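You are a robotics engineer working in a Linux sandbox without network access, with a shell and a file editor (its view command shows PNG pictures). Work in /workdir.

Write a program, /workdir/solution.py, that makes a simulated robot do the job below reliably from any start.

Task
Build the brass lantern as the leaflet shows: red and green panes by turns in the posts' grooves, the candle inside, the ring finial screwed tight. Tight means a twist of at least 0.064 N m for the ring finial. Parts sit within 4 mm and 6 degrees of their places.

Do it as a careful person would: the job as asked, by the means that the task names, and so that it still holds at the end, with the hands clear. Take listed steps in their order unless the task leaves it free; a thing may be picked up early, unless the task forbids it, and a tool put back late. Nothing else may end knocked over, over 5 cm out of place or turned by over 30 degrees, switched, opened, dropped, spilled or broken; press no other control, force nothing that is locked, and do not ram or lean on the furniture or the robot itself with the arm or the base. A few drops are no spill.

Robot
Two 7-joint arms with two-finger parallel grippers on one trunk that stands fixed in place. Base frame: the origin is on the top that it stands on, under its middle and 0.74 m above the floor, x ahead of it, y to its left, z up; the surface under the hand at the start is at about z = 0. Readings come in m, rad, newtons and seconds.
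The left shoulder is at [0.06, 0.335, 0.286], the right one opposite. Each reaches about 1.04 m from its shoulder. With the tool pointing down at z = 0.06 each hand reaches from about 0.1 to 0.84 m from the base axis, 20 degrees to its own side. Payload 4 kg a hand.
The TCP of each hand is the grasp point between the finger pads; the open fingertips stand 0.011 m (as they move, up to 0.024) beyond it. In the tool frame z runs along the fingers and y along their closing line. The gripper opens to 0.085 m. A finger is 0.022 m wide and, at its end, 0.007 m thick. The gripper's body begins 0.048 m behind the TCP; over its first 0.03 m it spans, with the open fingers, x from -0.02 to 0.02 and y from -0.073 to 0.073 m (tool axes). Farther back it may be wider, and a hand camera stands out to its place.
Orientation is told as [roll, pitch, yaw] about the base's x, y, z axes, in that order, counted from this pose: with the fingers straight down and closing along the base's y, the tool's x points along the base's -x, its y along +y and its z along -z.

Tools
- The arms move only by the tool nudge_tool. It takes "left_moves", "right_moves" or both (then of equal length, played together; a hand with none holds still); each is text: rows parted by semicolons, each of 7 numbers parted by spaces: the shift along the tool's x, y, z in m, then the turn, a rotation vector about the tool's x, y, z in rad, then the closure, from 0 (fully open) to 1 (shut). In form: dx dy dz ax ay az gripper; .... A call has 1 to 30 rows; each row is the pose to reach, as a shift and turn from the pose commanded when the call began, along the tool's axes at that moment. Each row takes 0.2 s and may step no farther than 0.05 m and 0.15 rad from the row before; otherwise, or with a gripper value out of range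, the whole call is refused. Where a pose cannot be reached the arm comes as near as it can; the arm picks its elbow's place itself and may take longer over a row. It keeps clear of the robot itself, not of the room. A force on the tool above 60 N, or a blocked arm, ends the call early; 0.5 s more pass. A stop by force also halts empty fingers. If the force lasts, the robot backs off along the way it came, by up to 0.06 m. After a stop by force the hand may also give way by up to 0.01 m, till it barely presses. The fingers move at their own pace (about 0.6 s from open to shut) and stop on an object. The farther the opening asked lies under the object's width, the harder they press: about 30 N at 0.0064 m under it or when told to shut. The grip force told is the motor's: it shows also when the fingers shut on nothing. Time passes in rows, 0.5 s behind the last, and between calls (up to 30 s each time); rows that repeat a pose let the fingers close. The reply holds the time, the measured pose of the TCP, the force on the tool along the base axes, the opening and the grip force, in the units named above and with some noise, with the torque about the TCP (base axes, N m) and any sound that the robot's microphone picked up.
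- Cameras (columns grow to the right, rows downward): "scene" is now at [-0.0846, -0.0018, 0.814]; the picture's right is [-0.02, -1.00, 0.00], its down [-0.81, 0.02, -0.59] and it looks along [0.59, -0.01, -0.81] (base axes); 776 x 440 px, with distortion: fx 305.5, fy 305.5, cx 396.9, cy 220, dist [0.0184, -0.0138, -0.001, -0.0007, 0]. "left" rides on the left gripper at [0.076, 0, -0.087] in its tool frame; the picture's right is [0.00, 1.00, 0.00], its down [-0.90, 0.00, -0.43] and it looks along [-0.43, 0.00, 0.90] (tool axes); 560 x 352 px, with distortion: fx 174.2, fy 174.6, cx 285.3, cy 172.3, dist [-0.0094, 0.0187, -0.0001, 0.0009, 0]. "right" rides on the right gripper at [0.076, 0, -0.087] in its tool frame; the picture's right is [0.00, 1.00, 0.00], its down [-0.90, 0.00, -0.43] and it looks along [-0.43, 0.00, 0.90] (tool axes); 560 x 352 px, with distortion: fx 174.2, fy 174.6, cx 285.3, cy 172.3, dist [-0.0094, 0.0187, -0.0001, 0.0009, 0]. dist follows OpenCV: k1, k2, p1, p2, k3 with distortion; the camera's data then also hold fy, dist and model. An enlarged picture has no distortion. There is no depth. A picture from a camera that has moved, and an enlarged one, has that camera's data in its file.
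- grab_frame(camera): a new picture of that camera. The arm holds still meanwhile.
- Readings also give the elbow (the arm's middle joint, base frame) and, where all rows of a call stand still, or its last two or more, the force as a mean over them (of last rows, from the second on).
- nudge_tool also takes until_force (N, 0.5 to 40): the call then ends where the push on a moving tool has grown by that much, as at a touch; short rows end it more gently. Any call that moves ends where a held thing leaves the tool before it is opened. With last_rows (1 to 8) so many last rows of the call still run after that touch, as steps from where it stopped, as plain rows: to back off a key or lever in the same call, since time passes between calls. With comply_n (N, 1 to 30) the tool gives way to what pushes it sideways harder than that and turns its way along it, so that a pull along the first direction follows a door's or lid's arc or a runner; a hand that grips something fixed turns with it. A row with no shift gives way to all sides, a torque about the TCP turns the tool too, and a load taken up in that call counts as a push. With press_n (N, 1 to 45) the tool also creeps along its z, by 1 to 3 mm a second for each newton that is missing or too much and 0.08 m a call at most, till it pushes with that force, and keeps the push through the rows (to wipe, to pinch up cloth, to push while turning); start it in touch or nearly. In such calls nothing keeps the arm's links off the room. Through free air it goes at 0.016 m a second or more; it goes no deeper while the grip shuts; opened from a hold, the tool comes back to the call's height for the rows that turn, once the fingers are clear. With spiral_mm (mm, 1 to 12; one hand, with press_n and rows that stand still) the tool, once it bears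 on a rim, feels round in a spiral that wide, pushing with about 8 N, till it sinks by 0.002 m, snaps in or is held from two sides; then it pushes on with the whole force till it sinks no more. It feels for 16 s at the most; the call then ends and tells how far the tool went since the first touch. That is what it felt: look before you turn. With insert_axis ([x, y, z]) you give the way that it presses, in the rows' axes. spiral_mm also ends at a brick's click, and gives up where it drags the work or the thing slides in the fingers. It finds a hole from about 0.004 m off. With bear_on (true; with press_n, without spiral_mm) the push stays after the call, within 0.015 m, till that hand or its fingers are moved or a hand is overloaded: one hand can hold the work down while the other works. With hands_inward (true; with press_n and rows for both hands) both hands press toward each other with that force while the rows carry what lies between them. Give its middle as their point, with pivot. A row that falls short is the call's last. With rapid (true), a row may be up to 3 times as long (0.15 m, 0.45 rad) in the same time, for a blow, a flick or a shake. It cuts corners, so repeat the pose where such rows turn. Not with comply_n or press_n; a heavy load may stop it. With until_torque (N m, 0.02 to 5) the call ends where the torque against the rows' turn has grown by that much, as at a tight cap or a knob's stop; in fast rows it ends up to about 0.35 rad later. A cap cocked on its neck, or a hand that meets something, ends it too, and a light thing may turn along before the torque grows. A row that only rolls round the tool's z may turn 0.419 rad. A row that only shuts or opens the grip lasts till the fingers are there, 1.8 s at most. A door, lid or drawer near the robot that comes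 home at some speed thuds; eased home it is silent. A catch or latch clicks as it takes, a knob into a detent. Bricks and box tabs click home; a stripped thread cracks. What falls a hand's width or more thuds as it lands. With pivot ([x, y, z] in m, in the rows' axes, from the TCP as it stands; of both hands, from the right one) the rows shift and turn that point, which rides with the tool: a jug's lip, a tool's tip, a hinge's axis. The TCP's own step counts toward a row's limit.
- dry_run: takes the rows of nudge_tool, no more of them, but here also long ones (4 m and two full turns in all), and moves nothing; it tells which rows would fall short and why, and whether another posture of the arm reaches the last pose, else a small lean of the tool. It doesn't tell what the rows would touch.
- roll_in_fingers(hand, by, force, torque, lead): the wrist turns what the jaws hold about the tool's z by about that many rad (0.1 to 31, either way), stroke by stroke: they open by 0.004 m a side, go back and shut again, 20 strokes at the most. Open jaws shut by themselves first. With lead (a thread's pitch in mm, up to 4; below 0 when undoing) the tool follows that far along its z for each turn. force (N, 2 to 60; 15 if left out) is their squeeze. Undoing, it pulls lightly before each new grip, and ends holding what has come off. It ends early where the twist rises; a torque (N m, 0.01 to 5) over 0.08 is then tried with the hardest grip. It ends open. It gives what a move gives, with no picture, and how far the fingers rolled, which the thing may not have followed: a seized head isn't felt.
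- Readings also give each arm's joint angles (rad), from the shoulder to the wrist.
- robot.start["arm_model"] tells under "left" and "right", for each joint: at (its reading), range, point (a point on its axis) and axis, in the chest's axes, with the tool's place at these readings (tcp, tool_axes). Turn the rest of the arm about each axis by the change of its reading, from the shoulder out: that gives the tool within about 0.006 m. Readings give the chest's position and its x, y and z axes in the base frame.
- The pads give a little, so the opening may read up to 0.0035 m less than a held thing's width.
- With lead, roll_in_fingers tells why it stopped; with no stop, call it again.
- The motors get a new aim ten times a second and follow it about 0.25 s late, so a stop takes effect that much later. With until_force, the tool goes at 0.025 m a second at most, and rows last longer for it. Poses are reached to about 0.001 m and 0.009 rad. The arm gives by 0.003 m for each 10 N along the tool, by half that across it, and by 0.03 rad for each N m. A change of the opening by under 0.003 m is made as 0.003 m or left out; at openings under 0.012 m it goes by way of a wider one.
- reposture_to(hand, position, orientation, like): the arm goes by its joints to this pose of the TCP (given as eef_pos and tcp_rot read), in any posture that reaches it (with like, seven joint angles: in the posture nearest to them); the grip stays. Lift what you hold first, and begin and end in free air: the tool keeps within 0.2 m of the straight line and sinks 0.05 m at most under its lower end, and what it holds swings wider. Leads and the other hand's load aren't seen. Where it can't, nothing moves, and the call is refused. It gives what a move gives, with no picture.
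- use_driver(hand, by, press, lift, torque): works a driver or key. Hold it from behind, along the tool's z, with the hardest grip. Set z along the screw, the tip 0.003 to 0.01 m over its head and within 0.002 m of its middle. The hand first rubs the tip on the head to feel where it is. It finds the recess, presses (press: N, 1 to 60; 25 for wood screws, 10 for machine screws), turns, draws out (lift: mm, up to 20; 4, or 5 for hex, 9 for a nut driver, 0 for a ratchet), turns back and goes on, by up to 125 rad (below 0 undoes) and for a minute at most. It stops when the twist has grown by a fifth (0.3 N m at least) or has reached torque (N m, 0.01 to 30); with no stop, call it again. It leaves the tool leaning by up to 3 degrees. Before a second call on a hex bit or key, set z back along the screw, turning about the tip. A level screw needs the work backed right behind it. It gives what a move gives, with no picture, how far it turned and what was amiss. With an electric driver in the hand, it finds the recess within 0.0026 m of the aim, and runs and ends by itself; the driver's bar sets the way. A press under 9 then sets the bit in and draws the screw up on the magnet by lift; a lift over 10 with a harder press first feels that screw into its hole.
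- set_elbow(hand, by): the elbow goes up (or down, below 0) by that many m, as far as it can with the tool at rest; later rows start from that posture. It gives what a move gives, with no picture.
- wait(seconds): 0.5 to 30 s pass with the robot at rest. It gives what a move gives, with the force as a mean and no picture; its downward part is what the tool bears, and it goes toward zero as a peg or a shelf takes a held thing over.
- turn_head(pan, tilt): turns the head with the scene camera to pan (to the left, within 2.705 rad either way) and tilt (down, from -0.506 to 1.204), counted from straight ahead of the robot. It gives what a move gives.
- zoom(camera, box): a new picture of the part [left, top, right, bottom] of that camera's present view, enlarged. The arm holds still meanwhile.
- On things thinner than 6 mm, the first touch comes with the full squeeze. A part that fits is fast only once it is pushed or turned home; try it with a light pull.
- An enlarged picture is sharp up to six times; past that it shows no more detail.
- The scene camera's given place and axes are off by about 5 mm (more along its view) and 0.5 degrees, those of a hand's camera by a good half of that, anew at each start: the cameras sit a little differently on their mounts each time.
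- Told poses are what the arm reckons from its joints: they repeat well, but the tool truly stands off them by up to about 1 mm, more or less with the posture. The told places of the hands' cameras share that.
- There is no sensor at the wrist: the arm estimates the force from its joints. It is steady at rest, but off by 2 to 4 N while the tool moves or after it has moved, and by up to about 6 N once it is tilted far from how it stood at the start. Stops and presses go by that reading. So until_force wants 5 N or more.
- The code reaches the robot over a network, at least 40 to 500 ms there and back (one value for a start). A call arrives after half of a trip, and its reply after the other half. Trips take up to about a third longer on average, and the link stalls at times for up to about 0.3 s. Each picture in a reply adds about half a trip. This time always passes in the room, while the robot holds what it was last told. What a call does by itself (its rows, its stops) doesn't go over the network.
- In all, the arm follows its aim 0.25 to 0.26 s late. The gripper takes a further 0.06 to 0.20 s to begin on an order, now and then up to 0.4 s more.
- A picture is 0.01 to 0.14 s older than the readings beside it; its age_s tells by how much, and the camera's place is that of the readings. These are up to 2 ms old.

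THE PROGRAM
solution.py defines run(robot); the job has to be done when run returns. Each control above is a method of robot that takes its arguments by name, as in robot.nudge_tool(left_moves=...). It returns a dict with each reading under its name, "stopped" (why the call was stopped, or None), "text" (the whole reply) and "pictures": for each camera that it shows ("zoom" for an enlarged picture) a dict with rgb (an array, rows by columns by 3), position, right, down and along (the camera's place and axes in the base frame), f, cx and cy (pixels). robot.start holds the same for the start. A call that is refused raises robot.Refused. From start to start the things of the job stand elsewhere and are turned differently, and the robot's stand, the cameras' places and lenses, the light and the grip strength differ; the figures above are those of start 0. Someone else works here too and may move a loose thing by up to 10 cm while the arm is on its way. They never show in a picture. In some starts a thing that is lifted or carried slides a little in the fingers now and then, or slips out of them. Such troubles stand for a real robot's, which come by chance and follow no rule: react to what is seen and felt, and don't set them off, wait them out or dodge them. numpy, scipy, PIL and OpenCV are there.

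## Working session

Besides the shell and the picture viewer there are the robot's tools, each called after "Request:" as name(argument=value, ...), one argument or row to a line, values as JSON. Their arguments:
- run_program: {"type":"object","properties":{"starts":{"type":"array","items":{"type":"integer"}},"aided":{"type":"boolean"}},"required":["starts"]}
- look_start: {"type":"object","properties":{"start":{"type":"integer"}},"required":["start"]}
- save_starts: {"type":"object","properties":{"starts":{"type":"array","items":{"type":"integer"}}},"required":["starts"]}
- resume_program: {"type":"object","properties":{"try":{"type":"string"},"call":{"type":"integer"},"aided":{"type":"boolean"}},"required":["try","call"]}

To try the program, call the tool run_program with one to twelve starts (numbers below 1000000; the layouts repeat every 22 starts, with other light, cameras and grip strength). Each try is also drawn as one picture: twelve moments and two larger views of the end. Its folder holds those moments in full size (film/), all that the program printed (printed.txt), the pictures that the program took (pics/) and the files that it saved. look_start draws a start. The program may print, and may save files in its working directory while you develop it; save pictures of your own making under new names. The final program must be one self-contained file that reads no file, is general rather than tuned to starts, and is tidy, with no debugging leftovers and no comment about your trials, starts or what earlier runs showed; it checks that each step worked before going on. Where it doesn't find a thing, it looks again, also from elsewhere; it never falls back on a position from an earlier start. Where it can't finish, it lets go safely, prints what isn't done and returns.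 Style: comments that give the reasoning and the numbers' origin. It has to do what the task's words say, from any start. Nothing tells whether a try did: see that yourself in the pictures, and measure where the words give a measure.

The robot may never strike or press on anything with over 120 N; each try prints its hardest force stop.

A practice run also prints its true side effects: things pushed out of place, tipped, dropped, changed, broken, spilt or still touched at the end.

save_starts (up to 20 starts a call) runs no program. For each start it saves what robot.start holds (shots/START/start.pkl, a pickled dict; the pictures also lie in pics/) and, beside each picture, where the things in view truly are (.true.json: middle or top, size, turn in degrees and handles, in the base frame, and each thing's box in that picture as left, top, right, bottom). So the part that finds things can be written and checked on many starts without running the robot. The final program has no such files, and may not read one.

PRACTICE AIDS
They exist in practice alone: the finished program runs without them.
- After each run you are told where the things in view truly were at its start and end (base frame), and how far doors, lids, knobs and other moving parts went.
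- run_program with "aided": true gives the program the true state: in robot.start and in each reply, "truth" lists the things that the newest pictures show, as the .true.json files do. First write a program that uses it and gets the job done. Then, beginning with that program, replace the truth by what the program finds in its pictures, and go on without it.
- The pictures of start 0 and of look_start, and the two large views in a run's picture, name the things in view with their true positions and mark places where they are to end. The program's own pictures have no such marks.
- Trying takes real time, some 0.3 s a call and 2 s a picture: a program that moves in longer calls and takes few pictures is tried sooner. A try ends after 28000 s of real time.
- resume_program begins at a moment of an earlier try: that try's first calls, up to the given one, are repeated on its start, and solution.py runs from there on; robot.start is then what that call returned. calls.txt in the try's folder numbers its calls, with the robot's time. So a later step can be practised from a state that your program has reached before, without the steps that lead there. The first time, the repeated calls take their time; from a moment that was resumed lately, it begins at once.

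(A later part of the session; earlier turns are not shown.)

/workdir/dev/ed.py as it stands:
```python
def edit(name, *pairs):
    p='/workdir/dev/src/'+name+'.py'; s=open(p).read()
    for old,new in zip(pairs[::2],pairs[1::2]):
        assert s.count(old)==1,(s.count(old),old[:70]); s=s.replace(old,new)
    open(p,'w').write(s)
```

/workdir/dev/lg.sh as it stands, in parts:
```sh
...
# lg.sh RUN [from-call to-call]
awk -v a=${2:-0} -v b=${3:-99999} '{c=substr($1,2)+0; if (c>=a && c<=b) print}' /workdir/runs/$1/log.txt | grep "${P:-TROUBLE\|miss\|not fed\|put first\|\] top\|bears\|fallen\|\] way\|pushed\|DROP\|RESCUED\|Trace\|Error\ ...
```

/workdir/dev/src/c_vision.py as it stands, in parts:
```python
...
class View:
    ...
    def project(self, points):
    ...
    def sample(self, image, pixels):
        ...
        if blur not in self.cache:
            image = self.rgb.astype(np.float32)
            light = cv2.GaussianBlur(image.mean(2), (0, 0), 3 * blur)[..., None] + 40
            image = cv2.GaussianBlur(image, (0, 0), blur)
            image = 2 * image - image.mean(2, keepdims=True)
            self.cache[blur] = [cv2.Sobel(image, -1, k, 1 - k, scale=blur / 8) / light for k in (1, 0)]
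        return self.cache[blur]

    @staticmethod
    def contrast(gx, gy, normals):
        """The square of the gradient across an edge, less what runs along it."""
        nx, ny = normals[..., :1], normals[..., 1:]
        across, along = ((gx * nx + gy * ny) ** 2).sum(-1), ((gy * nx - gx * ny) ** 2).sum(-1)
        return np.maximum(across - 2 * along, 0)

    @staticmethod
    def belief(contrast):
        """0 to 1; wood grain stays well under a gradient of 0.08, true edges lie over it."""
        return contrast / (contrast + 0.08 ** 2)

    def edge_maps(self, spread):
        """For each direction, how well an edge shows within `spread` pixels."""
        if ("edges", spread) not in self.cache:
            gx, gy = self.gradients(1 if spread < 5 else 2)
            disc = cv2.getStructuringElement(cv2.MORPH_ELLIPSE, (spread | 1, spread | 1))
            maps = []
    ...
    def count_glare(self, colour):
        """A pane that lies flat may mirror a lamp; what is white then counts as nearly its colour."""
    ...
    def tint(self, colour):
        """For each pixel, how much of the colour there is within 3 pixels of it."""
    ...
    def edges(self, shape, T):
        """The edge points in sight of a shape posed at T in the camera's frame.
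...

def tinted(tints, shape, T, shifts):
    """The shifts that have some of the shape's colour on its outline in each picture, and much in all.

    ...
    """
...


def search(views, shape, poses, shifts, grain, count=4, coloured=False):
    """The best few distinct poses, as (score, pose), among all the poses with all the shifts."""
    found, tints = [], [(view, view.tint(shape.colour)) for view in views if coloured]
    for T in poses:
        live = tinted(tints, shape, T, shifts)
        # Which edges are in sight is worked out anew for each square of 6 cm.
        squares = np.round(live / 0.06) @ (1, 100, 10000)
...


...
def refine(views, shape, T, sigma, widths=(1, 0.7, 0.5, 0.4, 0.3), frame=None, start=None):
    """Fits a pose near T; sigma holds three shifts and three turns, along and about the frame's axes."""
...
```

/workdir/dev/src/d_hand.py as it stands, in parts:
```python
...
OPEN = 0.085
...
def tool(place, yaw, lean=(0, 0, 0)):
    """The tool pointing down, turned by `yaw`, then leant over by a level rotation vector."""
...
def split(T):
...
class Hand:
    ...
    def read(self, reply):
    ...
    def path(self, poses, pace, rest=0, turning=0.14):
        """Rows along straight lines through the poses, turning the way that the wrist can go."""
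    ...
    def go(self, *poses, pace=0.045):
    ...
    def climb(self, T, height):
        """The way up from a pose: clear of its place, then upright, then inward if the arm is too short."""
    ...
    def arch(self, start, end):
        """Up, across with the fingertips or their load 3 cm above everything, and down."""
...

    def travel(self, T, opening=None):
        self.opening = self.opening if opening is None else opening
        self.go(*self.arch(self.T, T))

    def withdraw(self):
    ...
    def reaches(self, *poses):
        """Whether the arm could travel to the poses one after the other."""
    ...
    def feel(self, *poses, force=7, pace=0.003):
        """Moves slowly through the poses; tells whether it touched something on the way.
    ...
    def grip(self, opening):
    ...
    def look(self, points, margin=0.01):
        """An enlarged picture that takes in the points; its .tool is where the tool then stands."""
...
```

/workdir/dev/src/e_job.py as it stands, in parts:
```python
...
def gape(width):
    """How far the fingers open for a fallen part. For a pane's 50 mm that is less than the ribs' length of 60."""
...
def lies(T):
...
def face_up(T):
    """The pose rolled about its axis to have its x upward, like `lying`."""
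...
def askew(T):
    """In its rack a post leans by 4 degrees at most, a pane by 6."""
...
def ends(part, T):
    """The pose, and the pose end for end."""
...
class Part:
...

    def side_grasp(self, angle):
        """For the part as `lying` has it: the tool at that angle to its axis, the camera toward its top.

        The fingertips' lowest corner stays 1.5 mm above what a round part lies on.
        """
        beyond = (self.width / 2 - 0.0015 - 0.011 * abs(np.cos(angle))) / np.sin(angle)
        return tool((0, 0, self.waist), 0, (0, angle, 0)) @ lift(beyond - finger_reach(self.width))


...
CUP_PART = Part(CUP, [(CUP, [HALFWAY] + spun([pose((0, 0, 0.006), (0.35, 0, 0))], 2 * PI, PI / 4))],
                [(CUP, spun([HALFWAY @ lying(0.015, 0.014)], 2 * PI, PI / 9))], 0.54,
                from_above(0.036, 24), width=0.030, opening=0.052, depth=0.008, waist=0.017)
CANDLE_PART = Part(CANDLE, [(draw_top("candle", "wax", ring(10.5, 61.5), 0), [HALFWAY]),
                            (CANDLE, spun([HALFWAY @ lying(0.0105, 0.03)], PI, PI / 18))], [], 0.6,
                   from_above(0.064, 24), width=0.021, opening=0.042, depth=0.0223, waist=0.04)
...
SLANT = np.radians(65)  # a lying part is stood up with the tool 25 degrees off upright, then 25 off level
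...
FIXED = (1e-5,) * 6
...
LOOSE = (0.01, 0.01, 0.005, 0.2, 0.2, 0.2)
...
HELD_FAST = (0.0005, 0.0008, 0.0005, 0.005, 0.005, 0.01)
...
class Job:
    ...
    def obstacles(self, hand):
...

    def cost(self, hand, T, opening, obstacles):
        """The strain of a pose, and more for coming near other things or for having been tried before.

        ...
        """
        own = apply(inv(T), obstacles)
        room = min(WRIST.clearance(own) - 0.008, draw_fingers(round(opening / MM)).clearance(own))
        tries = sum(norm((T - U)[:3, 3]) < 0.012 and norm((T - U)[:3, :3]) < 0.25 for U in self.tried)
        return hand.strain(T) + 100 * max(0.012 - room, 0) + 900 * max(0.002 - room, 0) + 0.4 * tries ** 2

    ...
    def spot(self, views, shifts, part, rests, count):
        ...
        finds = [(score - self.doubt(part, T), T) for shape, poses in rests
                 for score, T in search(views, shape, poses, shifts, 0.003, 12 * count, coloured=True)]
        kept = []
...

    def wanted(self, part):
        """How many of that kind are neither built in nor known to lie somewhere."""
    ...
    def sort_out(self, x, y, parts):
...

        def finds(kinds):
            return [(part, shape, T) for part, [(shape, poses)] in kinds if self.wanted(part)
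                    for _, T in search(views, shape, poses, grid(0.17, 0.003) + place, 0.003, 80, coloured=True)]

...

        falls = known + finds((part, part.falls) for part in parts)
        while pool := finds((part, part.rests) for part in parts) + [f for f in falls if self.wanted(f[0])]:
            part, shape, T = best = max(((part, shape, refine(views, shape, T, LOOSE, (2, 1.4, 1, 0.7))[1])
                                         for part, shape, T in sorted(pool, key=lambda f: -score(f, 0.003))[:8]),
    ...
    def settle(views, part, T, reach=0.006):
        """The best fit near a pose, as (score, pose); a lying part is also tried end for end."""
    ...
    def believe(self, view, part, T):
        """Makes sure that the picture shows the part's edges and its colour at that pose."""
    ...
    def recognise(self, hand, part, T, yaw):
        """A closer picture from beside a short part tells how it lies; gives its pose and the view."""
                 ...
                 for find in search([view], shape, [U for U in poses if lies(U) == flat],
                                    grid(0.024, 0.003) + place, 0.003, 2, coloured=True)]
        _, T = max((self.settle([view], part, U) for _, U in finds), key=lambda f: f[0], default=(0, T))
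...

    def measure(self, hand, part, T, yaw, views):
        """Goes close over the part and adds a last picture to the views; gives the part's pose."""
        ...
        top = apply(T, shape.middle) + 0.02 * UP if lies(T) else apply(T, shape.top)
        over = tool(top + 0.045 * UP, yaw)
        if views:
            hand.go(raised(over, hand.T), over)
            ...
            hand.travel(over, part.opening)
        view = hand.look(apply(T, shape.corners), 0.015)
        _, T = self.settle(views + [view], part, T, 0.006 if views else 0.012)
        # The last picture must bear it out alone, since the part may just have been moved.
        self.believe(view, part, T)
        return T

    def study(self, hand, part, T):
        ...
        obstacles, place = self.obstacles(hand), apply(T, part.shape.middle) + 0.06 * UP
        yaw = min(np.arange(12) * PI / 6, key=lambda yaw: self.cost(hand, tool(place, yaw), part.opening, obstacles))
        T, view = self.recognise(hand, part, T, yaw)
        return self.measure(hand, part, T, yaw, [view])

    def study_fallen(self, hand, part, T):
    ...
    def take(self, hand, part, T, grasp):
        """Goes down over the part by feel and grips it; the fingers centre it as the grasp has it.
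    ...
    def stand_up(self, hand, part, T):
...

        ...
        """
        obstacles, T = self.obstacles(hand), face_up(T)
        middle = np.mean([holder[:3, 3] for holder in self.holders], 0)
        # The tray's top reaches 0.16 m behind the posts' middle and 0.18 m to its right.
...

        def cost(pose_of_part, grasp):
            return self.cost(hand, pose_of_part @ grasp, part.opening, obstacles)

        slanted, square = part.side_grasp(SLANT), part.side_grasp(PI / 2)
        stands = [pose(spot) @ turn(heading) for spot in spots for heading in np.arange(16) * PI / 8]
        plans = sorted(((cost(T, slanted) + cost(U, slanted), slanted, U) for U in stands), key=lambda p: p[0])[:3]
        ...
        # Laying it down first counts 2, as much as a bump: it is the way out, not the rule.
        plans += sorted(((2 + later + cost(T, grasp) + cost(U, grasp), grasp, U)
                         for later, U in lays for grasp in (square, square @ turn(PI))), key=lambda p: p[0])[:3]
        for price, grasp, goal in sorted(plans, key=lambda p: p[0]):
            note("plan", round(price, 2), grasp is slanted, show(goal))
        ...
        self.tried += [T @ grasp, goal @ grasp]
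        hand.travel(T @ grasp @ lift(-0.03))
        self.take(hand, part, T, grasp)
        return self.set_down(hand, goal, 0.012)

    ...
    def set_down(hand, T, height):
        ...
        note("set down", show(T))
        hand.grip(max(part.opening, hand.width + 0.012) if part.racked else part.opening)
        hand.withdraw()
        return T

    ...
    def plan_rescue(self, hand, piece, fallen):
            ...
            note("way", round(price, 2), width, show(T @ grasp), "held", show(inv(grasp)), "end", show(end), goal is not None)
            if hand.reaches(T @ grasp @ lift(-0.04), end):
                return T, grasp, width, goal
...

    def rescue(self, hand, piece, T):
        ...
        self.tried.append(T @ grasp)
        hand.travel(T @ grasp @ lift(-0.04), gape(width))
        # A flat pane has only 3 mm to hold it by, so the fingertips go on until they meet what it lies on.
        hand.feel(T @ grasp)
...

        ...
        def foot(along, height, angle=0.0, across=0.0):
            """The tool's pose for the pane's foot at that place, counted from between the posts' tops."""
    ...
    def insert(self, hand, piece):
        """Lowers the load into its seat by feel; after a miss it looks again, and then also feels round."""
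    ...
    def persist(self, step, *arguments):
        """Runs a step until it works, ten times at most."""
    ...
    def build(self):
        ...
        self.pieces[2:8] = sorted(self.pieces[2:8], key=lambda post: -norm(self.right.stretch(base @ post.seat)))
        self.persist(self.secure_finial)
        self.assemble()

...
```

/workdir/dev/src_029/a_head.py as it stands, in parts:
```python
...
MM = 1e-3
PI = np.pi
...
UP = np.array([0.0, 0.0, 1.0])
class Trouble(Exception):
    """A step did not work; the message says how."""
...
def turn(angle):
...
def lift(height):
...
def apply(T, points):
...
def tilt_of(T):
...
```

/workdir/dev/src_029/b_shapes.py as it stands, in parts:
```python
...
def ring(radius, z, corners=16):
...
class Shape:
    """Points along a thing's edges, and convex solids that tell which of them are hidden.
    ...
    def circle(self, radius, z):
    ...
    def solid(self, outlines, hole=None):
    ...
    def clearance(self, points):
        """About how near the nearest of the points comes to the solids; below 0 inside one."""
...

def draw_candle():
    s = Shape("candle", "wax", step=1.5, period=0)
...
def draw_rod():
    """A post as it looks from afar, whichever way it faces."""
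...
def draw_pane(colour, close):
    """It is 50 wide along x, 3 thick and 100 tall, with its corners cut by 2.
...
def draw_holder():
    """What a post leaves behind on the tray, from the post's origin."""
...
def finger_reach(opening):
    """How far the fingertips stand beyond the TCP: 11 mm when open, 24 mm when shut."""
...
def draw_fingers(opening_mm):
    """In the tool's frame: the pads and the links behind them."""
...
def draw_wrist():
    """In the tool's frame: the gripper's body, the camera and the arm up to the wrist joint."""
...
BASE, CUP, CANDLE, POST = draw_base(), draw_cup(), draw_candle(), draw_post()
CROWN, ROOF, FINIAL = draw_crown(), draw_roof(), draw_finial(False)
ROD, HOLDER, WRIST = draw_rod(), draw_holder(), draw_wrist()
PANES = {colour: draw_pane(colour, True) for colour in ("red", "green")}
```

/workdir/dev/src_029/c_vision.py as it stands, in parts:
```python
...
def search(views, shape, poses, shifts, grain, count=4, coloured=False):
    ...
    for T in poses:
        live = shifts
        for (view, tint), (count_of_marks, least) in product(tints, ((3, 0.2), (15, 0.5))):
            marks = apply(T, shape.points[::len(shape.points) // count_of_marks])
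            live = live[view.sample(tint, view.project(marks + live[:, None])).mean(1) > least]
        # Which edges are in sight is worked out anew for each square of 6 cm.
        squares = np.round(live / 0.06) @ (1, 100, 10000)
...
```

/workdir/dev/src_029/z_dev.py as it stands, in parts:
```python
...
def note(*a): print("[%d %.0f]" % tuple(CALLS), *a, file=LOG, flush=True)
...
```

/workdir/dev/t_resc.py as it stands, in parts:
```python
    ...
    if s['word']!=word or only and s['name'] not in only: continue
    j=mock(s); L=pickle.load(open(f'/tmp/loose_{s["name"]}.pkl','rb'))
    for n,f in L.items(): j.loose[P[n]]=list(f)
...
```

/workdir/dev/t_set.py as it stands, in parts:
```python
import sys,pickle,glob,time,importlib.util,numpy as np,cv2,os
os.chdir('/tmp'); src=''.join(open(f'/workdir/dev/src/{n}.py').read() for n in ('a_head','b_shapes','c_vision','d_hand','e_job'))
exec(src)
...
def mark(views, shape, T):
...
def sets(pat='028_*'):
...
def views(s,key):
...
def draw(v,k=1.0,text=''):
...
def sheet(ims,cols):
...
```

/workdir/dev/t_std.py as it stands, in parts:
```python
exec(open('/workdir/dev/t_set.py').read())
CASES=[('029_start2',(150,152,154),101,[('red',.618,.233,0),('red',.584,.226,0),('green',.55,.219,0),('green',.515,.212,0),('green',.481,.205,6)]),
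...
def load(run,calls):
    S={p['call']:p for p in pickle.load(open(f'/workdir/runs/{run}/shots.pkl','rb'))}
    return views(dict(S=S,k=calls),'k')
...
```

View /workdir/view/b.png

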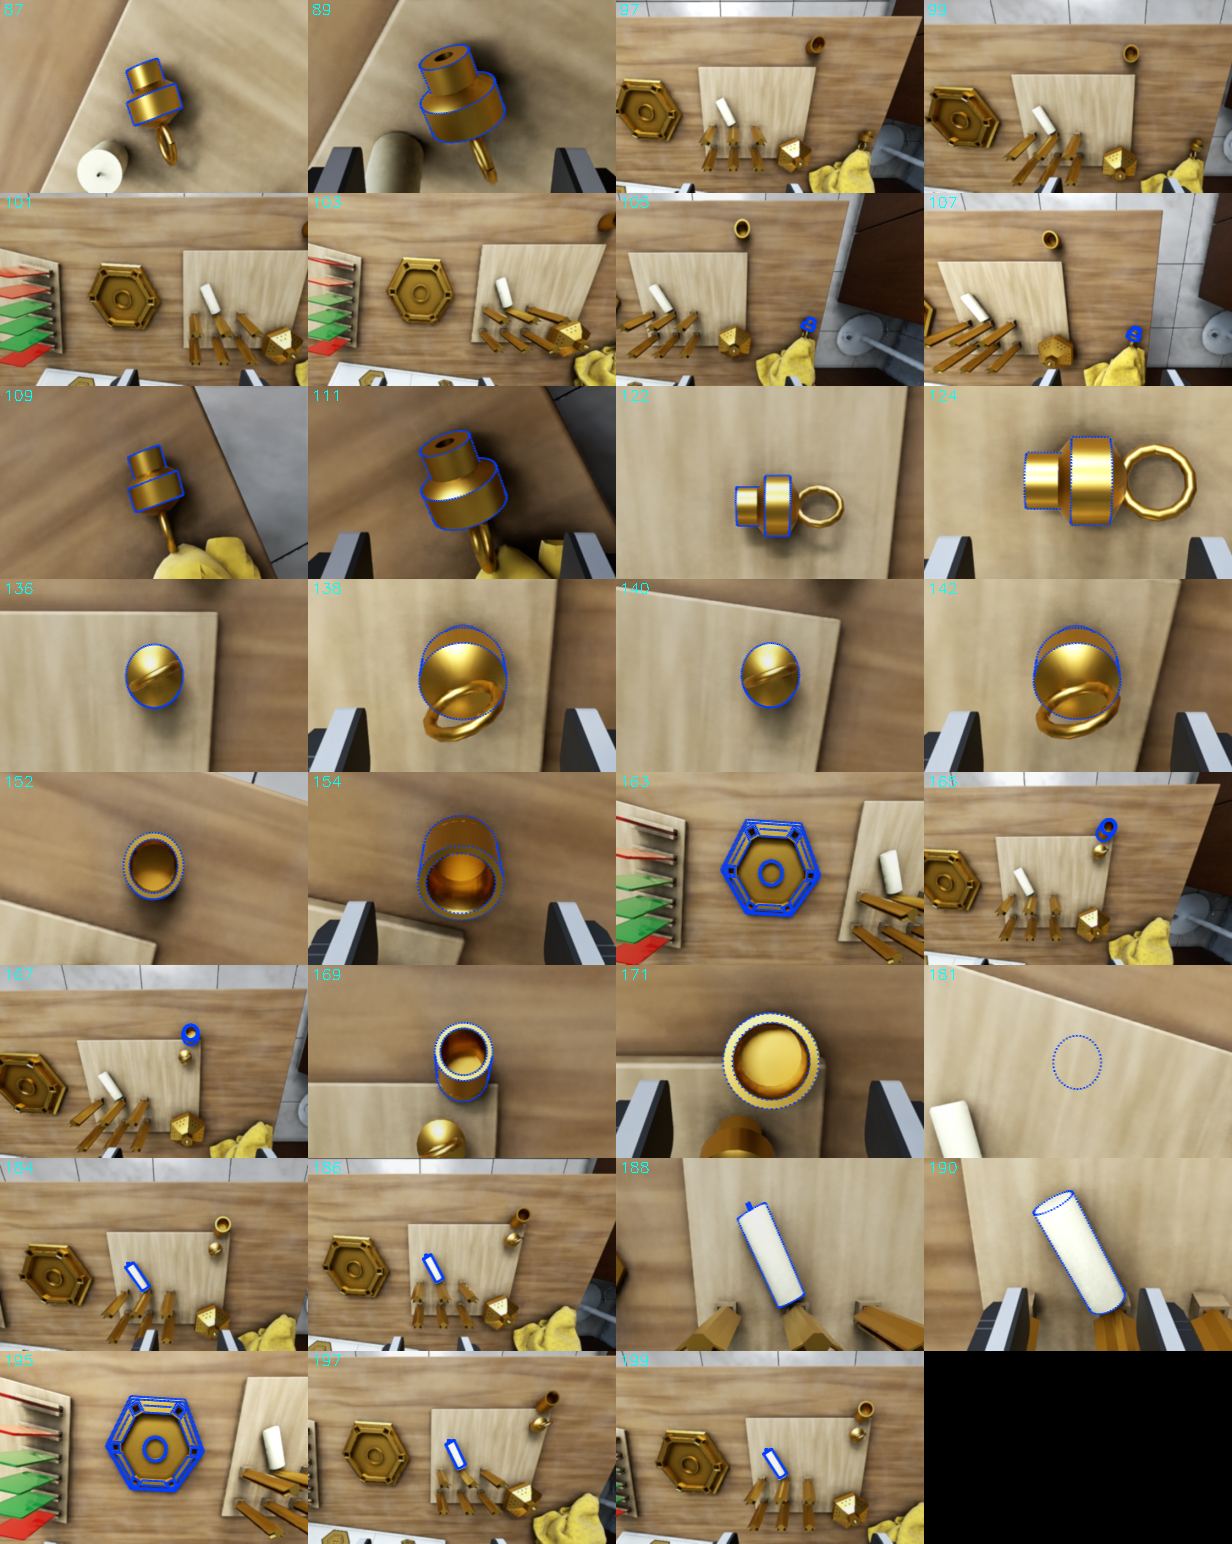

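View /workdir/view/a.png

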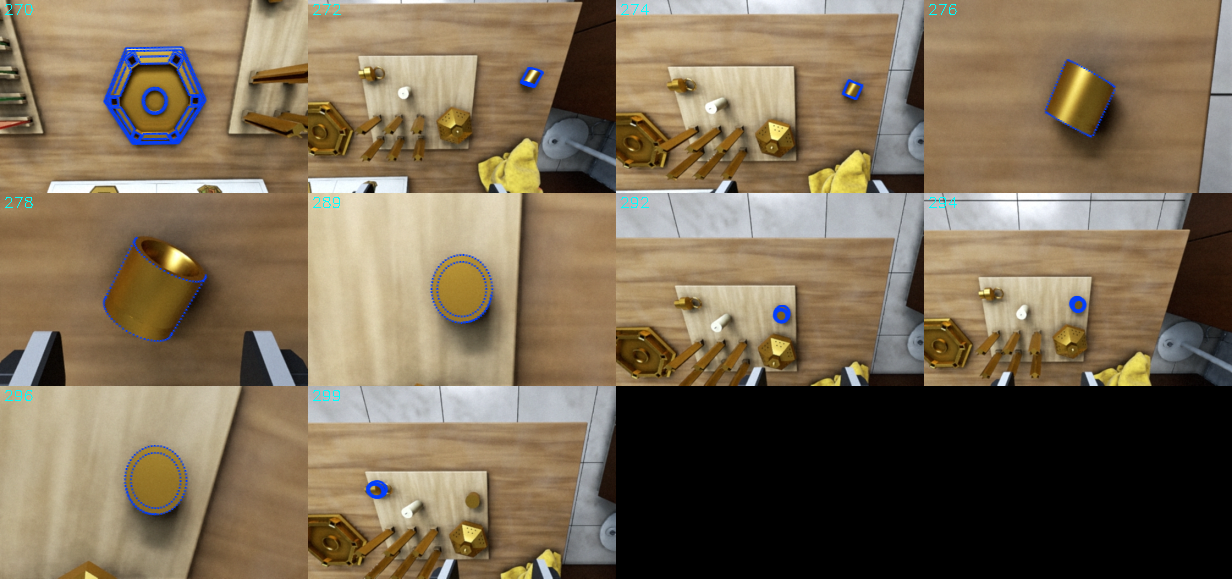

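```bash
cd /workdir; cat > dev/t_tint.py <<'E'
exec(open('/workdir/dev/t_set.py').read())
for s in sets():
    if s['word']!='pane': continue
    vs=views(s,'wide'); L=pickle.load(open(f'/tmp/loose_{s["name"]}.pkl','rb'))
    for n,f in L.items():
        c=n.split()[0]; sh=draw_pane(c,False)
        for v in vs: v.count_glare(c)
        for m,U in f:
            if askew(U): print(s['name'],c[0],round(np.degrees(tilt_of(U))),np.round([v.sample(v.tint(c),v.project(apply(U,sh.points[::len(sh.points)//15]))).mean() for v in vs],2),end=' | ')
print()
def load(run,calls):
    S={p['call']:p for p in pickle.load(open(f'/workdir/runs/{run}/shots.pkl','rb'))}
    return views(dict(S=S,k=calls),'k'),S[calls[-1]]['marks'][-1][1]
def ev(vs,sh,U):
    out=[]
    for v in vs:
        s,_=refine([v],sh,U,(0.0005,0.0005,0.002,.01,.01,.01),(0.5,0.4)); out.append((round(s,2),len(v.edges(sh,inv(v.T)@U)[0])))
    return out, round(sum((s-0.35)*n for s,n in out),1)
import re
for d in sorted(glob.glob('/workdir/runs/0[12][0-9]_*')+glob.glob('/workdir/runs/030_*')):
    try: txt=open(d+'/log.txt').read()
    except: continue
    c=[(int(a),n) for a,n,t in re.findall(r'\[(\d+) \d+\] believe (cup|candle) .* t([\d.]+) \[',txt) if float(t)>60]
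    for (a,n),(b,m) in list(zip(c,c[1:]))[:3]:
        if b==a+2 and n==m:
            try: vs,T=load(d.split('/')[-1],(a,b))
            except Exception as e: continue
            part=CUP_PART if n=='cup' else CANDLE_PART
            print(d[-12:],a,n,*[ev(vs,part.shape,U) for U in ends(part,T)],flush=True)
E
timeout 500 python3 dev/t_tint.py 2>&1 | sed 's/np.float64//g'
```

```text
19.3 r 27 [1.   1.   0.88] | 19.4 g 29 [1.   0.99 1.  ] | 19.5 g 30 [1.   0.99 1.  ] | 19.5 g 43 [1.   0.84 1.  ] | 22.3 g 89 [1.   0.97 0.59] | 22.4 g 41 [1.   0.92 1.  ] | 22.4 g 89 [1.   0.97 0.69] | 22.5 r 91 [1.   0.56 1.  ] | 22.5 g 88 [1.   0.98 0.65] | 29.3 g 33 [1. 1. 1.] | 29.4 r 78 [1.   0.75 0.94] | 29.4 g 33 [1. 1. 1.] | 29.5 r 79 [1.   0.75 0.94] | 29.5 g 31 [1. 1. 1.] | 29.5 g 28 [1.   0.54 1.  ] | 4.3 r 91 [1.   0.81 1.  ] | 4.3 g 15 [0.64 1.   0.39] | 4.4 r 89 [1.   0.81 1.  ] | 4.4 g 23 [1. 1. 1.] | 4.5 r 89 [1.   0.86 1.  ] | 4.5 r 40 [1.   0.92 1.  ] | 
/026_start71 106 candle ([((0.84), 154), ((0.8), 182)], (157.4)) ([((0.67), 155), ((0.77), 146)], (110.9))
/026_start71 119 candle ([((0.73), 152), ((0.86), 177)], (148.0)) ([((0.59), 156), ((0.8), 148)], (104.0))
/026_start79 192 cup ([((0.74), 138), ((0.04), 104)], (21.6)) ([((0.54), 65), ((0.04), 183)], (-44.4))
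/026_start79 202 cup ([((0.67), 88), ((0.32), 104)], (25.0)) ([((0.71), 102), ((0.22), 183)], (12.9))
/026_start84 81 candle ([((0.81), 154), ((0.82), 181)], (155.9)) ([((0.67), 156), ((0.8), 145)], (115.2))
/026_start84 94 candle ([((0.8), 153), ((0.8), 180)], (149.9)) ([((0.64), 153), ((0.76), 144)], (103.4))
s/030_start1 188 candle ([((0.65), 154), ((0.74), 148)], (103.9)) ([((0.65), 154), ((0.59), 184)], (90.4))
s/030_start1 201 candle ([((0.64), 156), ((0.74), 148)], (103.0)) ([((0.66), 152), ((0.59), 184)], (91.3))
/030_start12 355 cup ([((0.83), 87), ((0.89), 94)], (92.5)) ([((0.83), 87), ((0.71), 166)], (101.5))
s/030_start9 276 cup ([((0.79), 90), ((0.67), 104)], (72.9)) ([((0.8), 86), ((0.68), 183)], (99.1))
```

```bash
cd /workdir; cat > /tmp/t.py <<'E'
exec(open('/workdir/dev/t_set.py').read())
def load(run,calls):
    S={p['call']:p for p in pickle.load(open(f'/workdir/runs/{run}/shots.pkl','rb'))}
    return views(dict(S=S,k=calls),'k'),S[calls[-1]]['marks'][-1][1]
m=Shape(step=1); m.circle(12.1,28.3); m.solid([ring(15,0),ring(15,28.3)]); ims=[]
for run,c in (('030_start12',355),('030_start9',276),('026_start79',192),('026_start79',202)):
    vs,T=load(run,(c,c+2)); out=[]
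    for U in ends(CUP_PART,T):
        U=refine(vs,CUP,U,LOOSE)[1]
        out.append([(round(float(refine([v],m,U,FIXED,(0.3,))[0]),2),len(v.edges(m,inv(v.T)@U)[0])) for v in vs]); mark(vs,m,U)
    print(run,c,out); ims+=[draw(v,0.55) for v in vs]
sheet(ims,4)
E
python3 /tmp/t.py
```

```text
030_start12 355 [[(0.0, 0), (0.0, 0)], [(0.0, 0), (0.33, 66)]]
030_start9 276 [[(0.51, 7), (0.0, 0)], [(0.0, 0), (0.68, 76)]]
026_start79 192 [[(0.93, 64), (0.0, 0)], [(0.52, 26), (0.1, 76)]]
026_start79 202 [[(0.0, 0), (0.0, 0)], [(0.9, 24), (0.16, 76)]]
```

View /workdir/view/a.png

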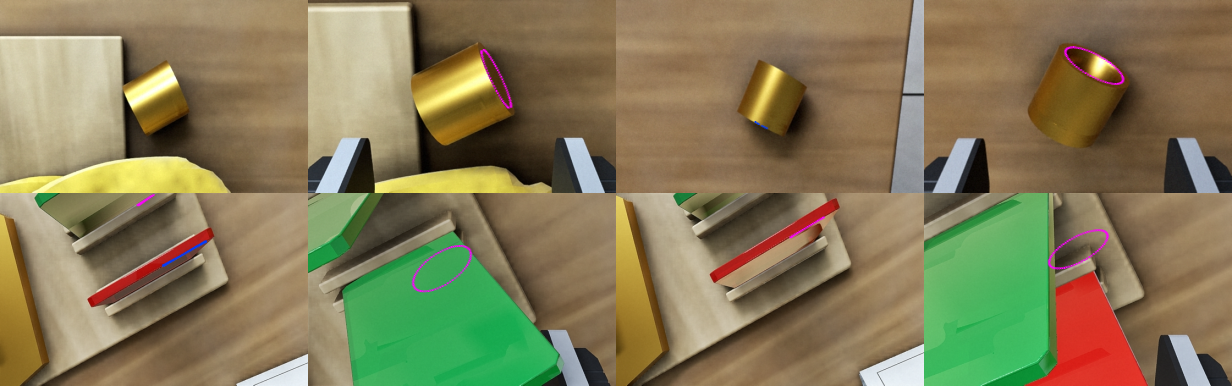

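```bash
cd /workdir; python3 - <<'E'
import sys,re; sys.path.insert(0,'/workdir/dev')
from ed import edit
s=open('dev/src/c_vision.py').read()
a=s.index('def tinted('); b=s.index('def search(')
s=s[:a]+s[b:]; open('dev/src/c_vision.py','w').write(s)
edit('c_vision','''def search(views, shape, poses, shifts, grain, count=4, coloured=False):
    """The best few distinct poses, as (score, pose), among all the poses with all the shifts."""
''','''def search(views, shape, poses, shifts, grain, count=4, coloured=0.0):
    """The best few distinct poses, as (score, pose), among all the poses with all the shifts.

    With `coloured` the shape's colour counts, and must show on that share of its outline in each picture.
    """
''','''        live = tinted(tints, shape, T, shifts)
''','''        live = shifts
        for (view, tint), (count_of_marks, least) in product(tints, ((3, 0.4 * coloured), (15, coloured))):
            marks = apply(T, shape.points[::len(shape.points) // count_of_marks])
            live = live[view.sample(tint, view.project(marks + live[:, None])).mean(1) > least]
''')
edit('b_shapes','''def draw_candle():''','''def draw_mouth():
    """The cup's inner rim, which alone tells its top from its foot."""
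    s = Shape("cup", step=1, period=0)
    s.circle(12.1, 28.3)
    return s


def draw_candle():''','ROD, HOLDER, WRIST = draw_rod(), draw_holder(), draw_wrist()','ROD, MOUTH, HOLDER, WRIST = draw_rod(), draw_mouth(), draw_holder(), draw_wrist()')
edit('d_hand','''    def travel(self, T, opening=None):
        self.opening = self.opening if opening is None else opening
        self.go(*self.arch(self.T, T))
''','''    def travel(self, T, opening=None, wary=False):
        """Goes to the pose in an arch; if wary, the way down goes by feel, with 15 N since turns upset the reading."""
        self.opening = self.opening if opening is None else opening
        way = self.arch(self.T, T)
        top = len(way) - wary * len(self.climb(T, 0))
        self.go(*way[:top])
        if wary and self.feel(*way[top:], force=15, pace=0.012):
            raise Trouble(f"the {self.name} hand met something on its way down")
''')
edit('e_job','''    def side_grasp(self, angle):
        """For the part as `lying` has it: the tool at that angle to its axis, the camera toward its top.

        The fingertips' lowest corner stays 1.5 mm above what a round part lies on.
        """
        beyond = (self.width / 2 - 0.0015 - 0.011 * abs(np.cos(angle))) / np.sin(angle)
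        return tool((0, 0, self.waist), 0, (0, angle, 0)) @ lift(beyond - finger_reach(self.width))
''','''    def side_grasp(self, angle, roll=0.0, lower=0.0):
        """For the part as `lying` has it: the tool at that angle to its axis, the camera toward its top.

        It may be rolled about the axis and lie lower than the waist. The fingertips' lowest corner
        stays 1.5 mm above what a round part lies on.
        """
        droop = 0.011 * abs(np.cos(angle)) + (self.width / 2 + 0.0125) * abs(np.sin(roll))
        beyond = (self.width / 2 - 0.0015 - droop) / np.sin(angle)
        return turn(roll) @ tool((self.waist - lower) * UP, 0, (0, angle, 0)) @ lift(beyond - finger_reach(self.width))

    def side_grasps(self):
        """All of them, as (extra price, grasp); the less usual ones are for getting it out of a corner."""
        leans = (0, PI / 2, 0), (0.4, SLANT, 0), (0.4, PI - SLANT, 0), (1.5, PI / 2, 0.3), (1.5, PI / 2, -0.3)
        return [(extra + 20 * lower, self.side_grasp(angle, roll, lower) @ turn(spin)) for (extra, angle, roll), lower, spin
                in product(leans, np.arange(0, self.waist - 0.01, 0.014), (0, PI))]
''','''    def cost(self, hand, T, opening, obstacles):
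''','''    @staticmethod
    def room(T, opening, obstacles):
        """How near the tool comes to anything; its body gets 8 mm of margin."""
        own = apply(inv(T), obstacles)
        return min(WRIST.clearance(own) - 0.008, draw_fingers(round(opening / MM)).clearance(own))

    def close_in(self, hand, aim, opening):
        """Travels to 3 cm short of a grasp on a fallen part, warily if there may be no room for it."""
        hand.travel(aim @ lift(-0.03), opening, wary=self.room(aim, opening, self.obstacles(hand)) < 0.004)

    def cost(self, hand, T, opening, obstacles):
''','''        own = apply(inv(T), obstacles)
        room = min(WRIST.clearance(own) - 0.008, draw_fingers(round(opening / MM)).clearance(own))
        tries =''','''        room = self.room(T, opening, obstacles)
        tries =''','12 * count, coloured=True)]','12 * count, coloured=0.5)]',
'''        def finds(kinds):
''','''        def finds(kinds, coloured):
''','''0.003, 80, coloured=True)]''','''0.003, 80, coloured)]''',
'''        falls = known + finds((part, part.falls) for part in parts)
        while pool := finds((part, part.rests) for part in parts) + [f for f in falls if self.wanted(f[0])]:
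''','''        falls = known + finds([(part, part.falls) for part in parts], 0.45)
        # A standing pane is seen at a glancing angle, and then shows little of its colour.
        while pool := finds([(part, part.rests) for part in parts], 0.2) + [f for f in falls if self.wanted(f[0])]:
''','0.003, 2, coloured=True)]','0.003, 2, coloured=0.5)]',
'''        over = tool(top + 0.045 * UP, yaw)
''','''        over, obstacles = tool(top + 0.045 * UP, yaw), self.obstacles(hand)
        while over[2, 3] < hand.skyline + 0.02 and self.room(over, part.opening, obstacles) < 0:
            over = lift(0.01) @ over
''','''        yaw = min(np.arange(12) * PI / 6, key=lambda yaw: self.cost(hand, tool(place, yaw), part.opening, obstacles))
        T, view = self.recognise(hand, part, T, yaw)
        return self.measure(hand, part, T, yaw, [view])
''','''
        def best(yaws):
            return min(yaws, key=lambda yaw: self.cost(hand, tool(place, yaw), part.opening, obstacles))

        yaw = best(np.arange(12) * PI / 6)
        T, view = self.recognise(hand, part, T, yaw)
        views = [view]
        if part is not CUP_PART or not lies(T):
            return self.measure(hand, part, T, yaw, views)
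        # A lying cup looks alike both ways, so the camera has to face one of its ends.
        T = self.measure(hand, part, T, best(np.arctan2(T[1, 2], T[0, 2]) + np.array([0, PI])), views)
        near, far = sorted(ends(part, T), key=lambda U: norm(apply(U, CUP.top) - views[-1].T[:3, 3]))
        rim = refine(views[-1:], MOUTH, near, HELD_FAST, (0.4, 0.3))[0]
        note("rim", round(rim, 2))
        return near if rim > 0.5 else far  # a rim scores about 0.7, the bare bottom up to 0.35
''','''        view = hand.look(apply(T, shape.corners), 0.015)
        _, T = self.settle(views + [view], part, T, 0.006 if views else 0.012)
        # The last picture must bear it out alone, since the part may just have been moved.
        self.believe(view, part, T)
''','''        views.append(hand.look(apply(T, shape.corners), 0.015))
        _, T = self.settle(views, part, T, 0.006 if len(views) > 1 else 0.012)
        # The last picture must bear it out alone, since the part may just have been moved.
        self.believe(views[-1], part, T)
''','''        obstacles, T = self.obstacles(hand), face_up(T)
''','''        obstacles, T, opening = self.obstacles(hand), face_up(T), part.width + 0.011
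''','''            return self.cost(hand, pose_of_part @ grasp, part.opening, obstacles)

        slanted, square = part.side_grasp(SLANT), part.side_grasp(PI / 2)
''','''            return self.cost(hand, pose_of_part @ grasp, opening, obstacles)

        slanted = part.side_grasp(SLANT)
''','''        plans += sorted(((2 + later + cost(T, grasp) + cost(U, grasp), grasp, U)
                         for later, U in lays for grasp in (square, square @ turn(PI))), key=lambda p: p[0])[:3]
''','''        takes = sorted(((2 + extra + cost(T, grasp), grasp) for extra, grasp in part.side_grasps()), key=lambda p: p[0])
        plans += [min(((now + cost(U, grasp) + later, grasp, U) for later, U in lays), key=lambda p: p[0])
                  for now, grasp in takes[:8]]
''','''        hand.travel(T @ grasp @ lift(-0.03))
        self.take(hand, part, T, grasp)
''','''        self.close_in(hand, T @ grasp, opening)
        self.take(hand, part, T, grasp)
''','''        hand.grip(max(part.opening, hand.width + 0.012) if part.racked else part.opening)
''','''        hand.grip(min(gape(hand.width), OPEN))
''','''        hand.travel(T @ grasp @ lift(-0.04), gape(width))
''','''        self.close_in(hand, T @ grasp, gape(width))
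''','''            if hand.reaches(T @ grasp @ lift(-0.04), end):''','''            if hand.reaches(T @ grasp @ lift(-0.03), end):''',
'''        self.persist(self.secure_finial)
''','''        with suppress(Trouble):  # there will be more room for it at the end
            self.persist(self.secure_finial)
''')
E
grep -n "coloured=True\|, True)" dev/src/[a-e]_*.py | cut -c1-140; grep -n "def persist" -A16 dev/src/e_job.py
```

```text
dev/src/b_shapes.py:293:PANES = {colour: draw_pane(colour, True) for colour in ("red", "green")}
dev/src/c_vision.py:156:    return np.nan_to_num([match(view, shape, T, np.zeros((1, 3)), grain, True) for view in views]).mean()
dev/src/e_job.py:448:        finds = [find for shape, poses in part.falls + part.rests for flat in (False, True)
1061:    def persist(self, step, *arguments):
1062-        """Runs a step until it works, ten times at most."""
1063-        last = None
1064-        for self.attempt in range(10):
1065-            try:
1066-                if last:
1067-                    self.recover(last)
1068-                return step(*arguments)
1069-            except (Trouble, self.robot.Refused) as trouble:
1070-                print(f"Trouble: {trouble}.")
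1071-                note("TROUBLE", trouble)
1072-                last, self.shaken = trouble, self.shaken or isinstance(trouble, Mishap)
1073-                if isinstance(trouble, Slip):
1074-                    self.lost_at[trouble.part] = trouble.place
1075-        raise Trouble("the same step failed ten times")
1076-
1077-    def take_stock(self, hand, x, y, parts):
```

```bash
cd /workdir; ls dev dev/src; wc -l dev/src/*.py; cat dev/build.sh; cat dev/src/t_drop.py
```

```text
dev:
build.sh
cal0.py
cal7.pkl
core.py
e_job_old.py
ed.py
final.py
final_solution.py
hand.py
lg.sh
lib.py
lib0.py
m_base.py
m_base2.py
m_parts.py
mk.py
mont.py
ms.py
sh.py
src
src_018
src_025
src_026
src_028
src_029
t_cal.py
t_coarse.py
t_fall.py
t_gl.py
t_multi.py
t_pane.py
t_pane2.py
t_pane3.py
t_pane4.py
t_pane5.py
t_pane6.py
t_plan.py
t_plan2.py
t_resc.py
t_scr.py
t_set.py
t_std.py
t_tint.py
vis0.py

dev/src:
a_head.py
b_shapes.py
c_vision.py
d_hand.py
e_job.py
t_a.py
t_data.py
t_drop.py
t_fin.py
t_gen.py
t_x.py
z_dev.py
   109 dev/src/a_head.py
   294 dev/src/b_shapes.py
   262 dev/src/c_vision.py
   229 dev/src/d_hand.py
  1152 dev/src/e_job.py
    26 dev/src/t_a.py
    58 dev/src/t_data.py
    68 dev/src/t_drop.py
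     8 dev/src/t_fin.py
    27 dev/src/t_gen.py
    15 dev/src/t_x.py
    56 dev/src/z_dev.py
  2304 total
#!/bin/bash
cd /workdir/dev/src; cat a_head.py b_shapes.py c_vision.py d_hand.py e_job.py $1 z_dev.py > /workdir/solution.py; cd /workdir; python3 -c "import solution"; rm -rf __pycache__ log.txt

# ---- drop harness (aided runs only)
MODE = "smalls"; CHANCE = {"post": 0.75, "red pane": 1, "green pane": 1, "cup": 1, "candle": 1, "crown": 1, "roof": 1, "finial": 1}
RNG = []; DROPPED = set(); TRUTH = [None]
def drop(hand):
    load, r = hand.load, RNG[0]
    up = r.uniform(0.06, 0.095); d = r.normal(0, 0.003, 2); tilt = r.normal(0, 0.02, 3)
    note("DROP", load.part.name, round(up, 3), d.round(3), "from", show(hand.T @ load.held))
    hand.go(lift(0.04) @ hand.T, pose((*d, up)) @ hand.T @ pose(rotation=tilt))
    hand.opening = min(hand.width + 0.012, OPEN); hand.load = None
    hand.go(lift(0.05) @ hand.T, pace=0.025)
    hand.grip(0)
    raise Slip(load.part, apply(hand.T @ load.held, load.part.shape.middle))
_pick = Job.pick
def pick(self, piece):
    _pick(self, piece)
    if not DROPPED or DROPPED != {id(self.step_token)}:
        DROPPED.clear(); DROPPED.add(id(self.step_token))
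        if RNG[0].random() < CHANCE[piece.part.name] and not self.busy.load.makeshift: drop(self.busy)
    else: note("RESCUED", piece.part.name, "attempt", self.attempt)
Job.pick = pick
_persist = Job.persist; TOKENS = []
def persist(self, *a):
    TOKENS.append(object()); self.step_token = TOKENS[-1]
    return _persist(self, *a)
Job.persist = persist
class Tap:
    def __init__(s, robot): s.robot = robot; s.start = robot.start; s.Refused = robot.Refused
    def __getattr__(s, name):
        def call(**k):
            r = getattr(s.robot, name)(**k)
            if name == "zoom": TRUTH[0] = r.get("truth")
            return r
        return call
def truth(word):
    try:
        t = TRUTH[0] or []; t = t.get("things", []) if isinstance(t, dict) else t
        return [(x["name"][:7], x.get("centre"), x.get("yaw"), x.get("tilt")) for x in t if word in x["name"] and x.get("tilt", 0) > 4]
    except Exception as e: return repr(e) + str(TRUTH[0])[:300]
_lr = Job.look_round
def lr(self, *a):
    v = _lr(self, *a); note("truth", truth("post"), truth("pane")); return v
Job.look_round = lr
_run0 = run
def run(robot):
    robot = Tap(robot)
    RNG.append(np.random.default_rng(int(abs(sum(robot.start["left_eef_pos"]) * 1e5)) + int(robot.start["pictures"]["scene"]["rgb"].sum()) % 9973))
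    if MODE == "full": return _run0(robot)
    j = Job(robot)
    def racks():
        chosen = j.pieces[8:11]; chosen = chosen + [b for p in chosen for b in p.bearers]
        def step():
            got = []; j.undone = lambda: [p for p in Job.undone(j) if p in chosen]; j.place = got.append
            try: j.place_next()
            finally: del j.undone, j.place
            for p in got: j.place(p)
        for _ in range(9):
            if any(not p.done for p in chosen): j.persist(step); note("DONE", [int(p.done) for p in j.pieces])
    def smalls():
        def trial(piece):
            j.pick(piece); source = j.busy.load.source
            j.let_go(); j.astray = None; j.loose[piece.part].append((0.7, source))
        for k in (16, 0, 1, 15, 14, 0, 15):
            with suppress(Trouble): j.persist(trial, j.pieces[k])
    j.assemble = globals().get(MODE) or locals()[MODE]
    if MODE == "racks": j.secure_finial = lambda: None
    with suppress(Trouble): j.build()
    j.persist(j.leave)
```

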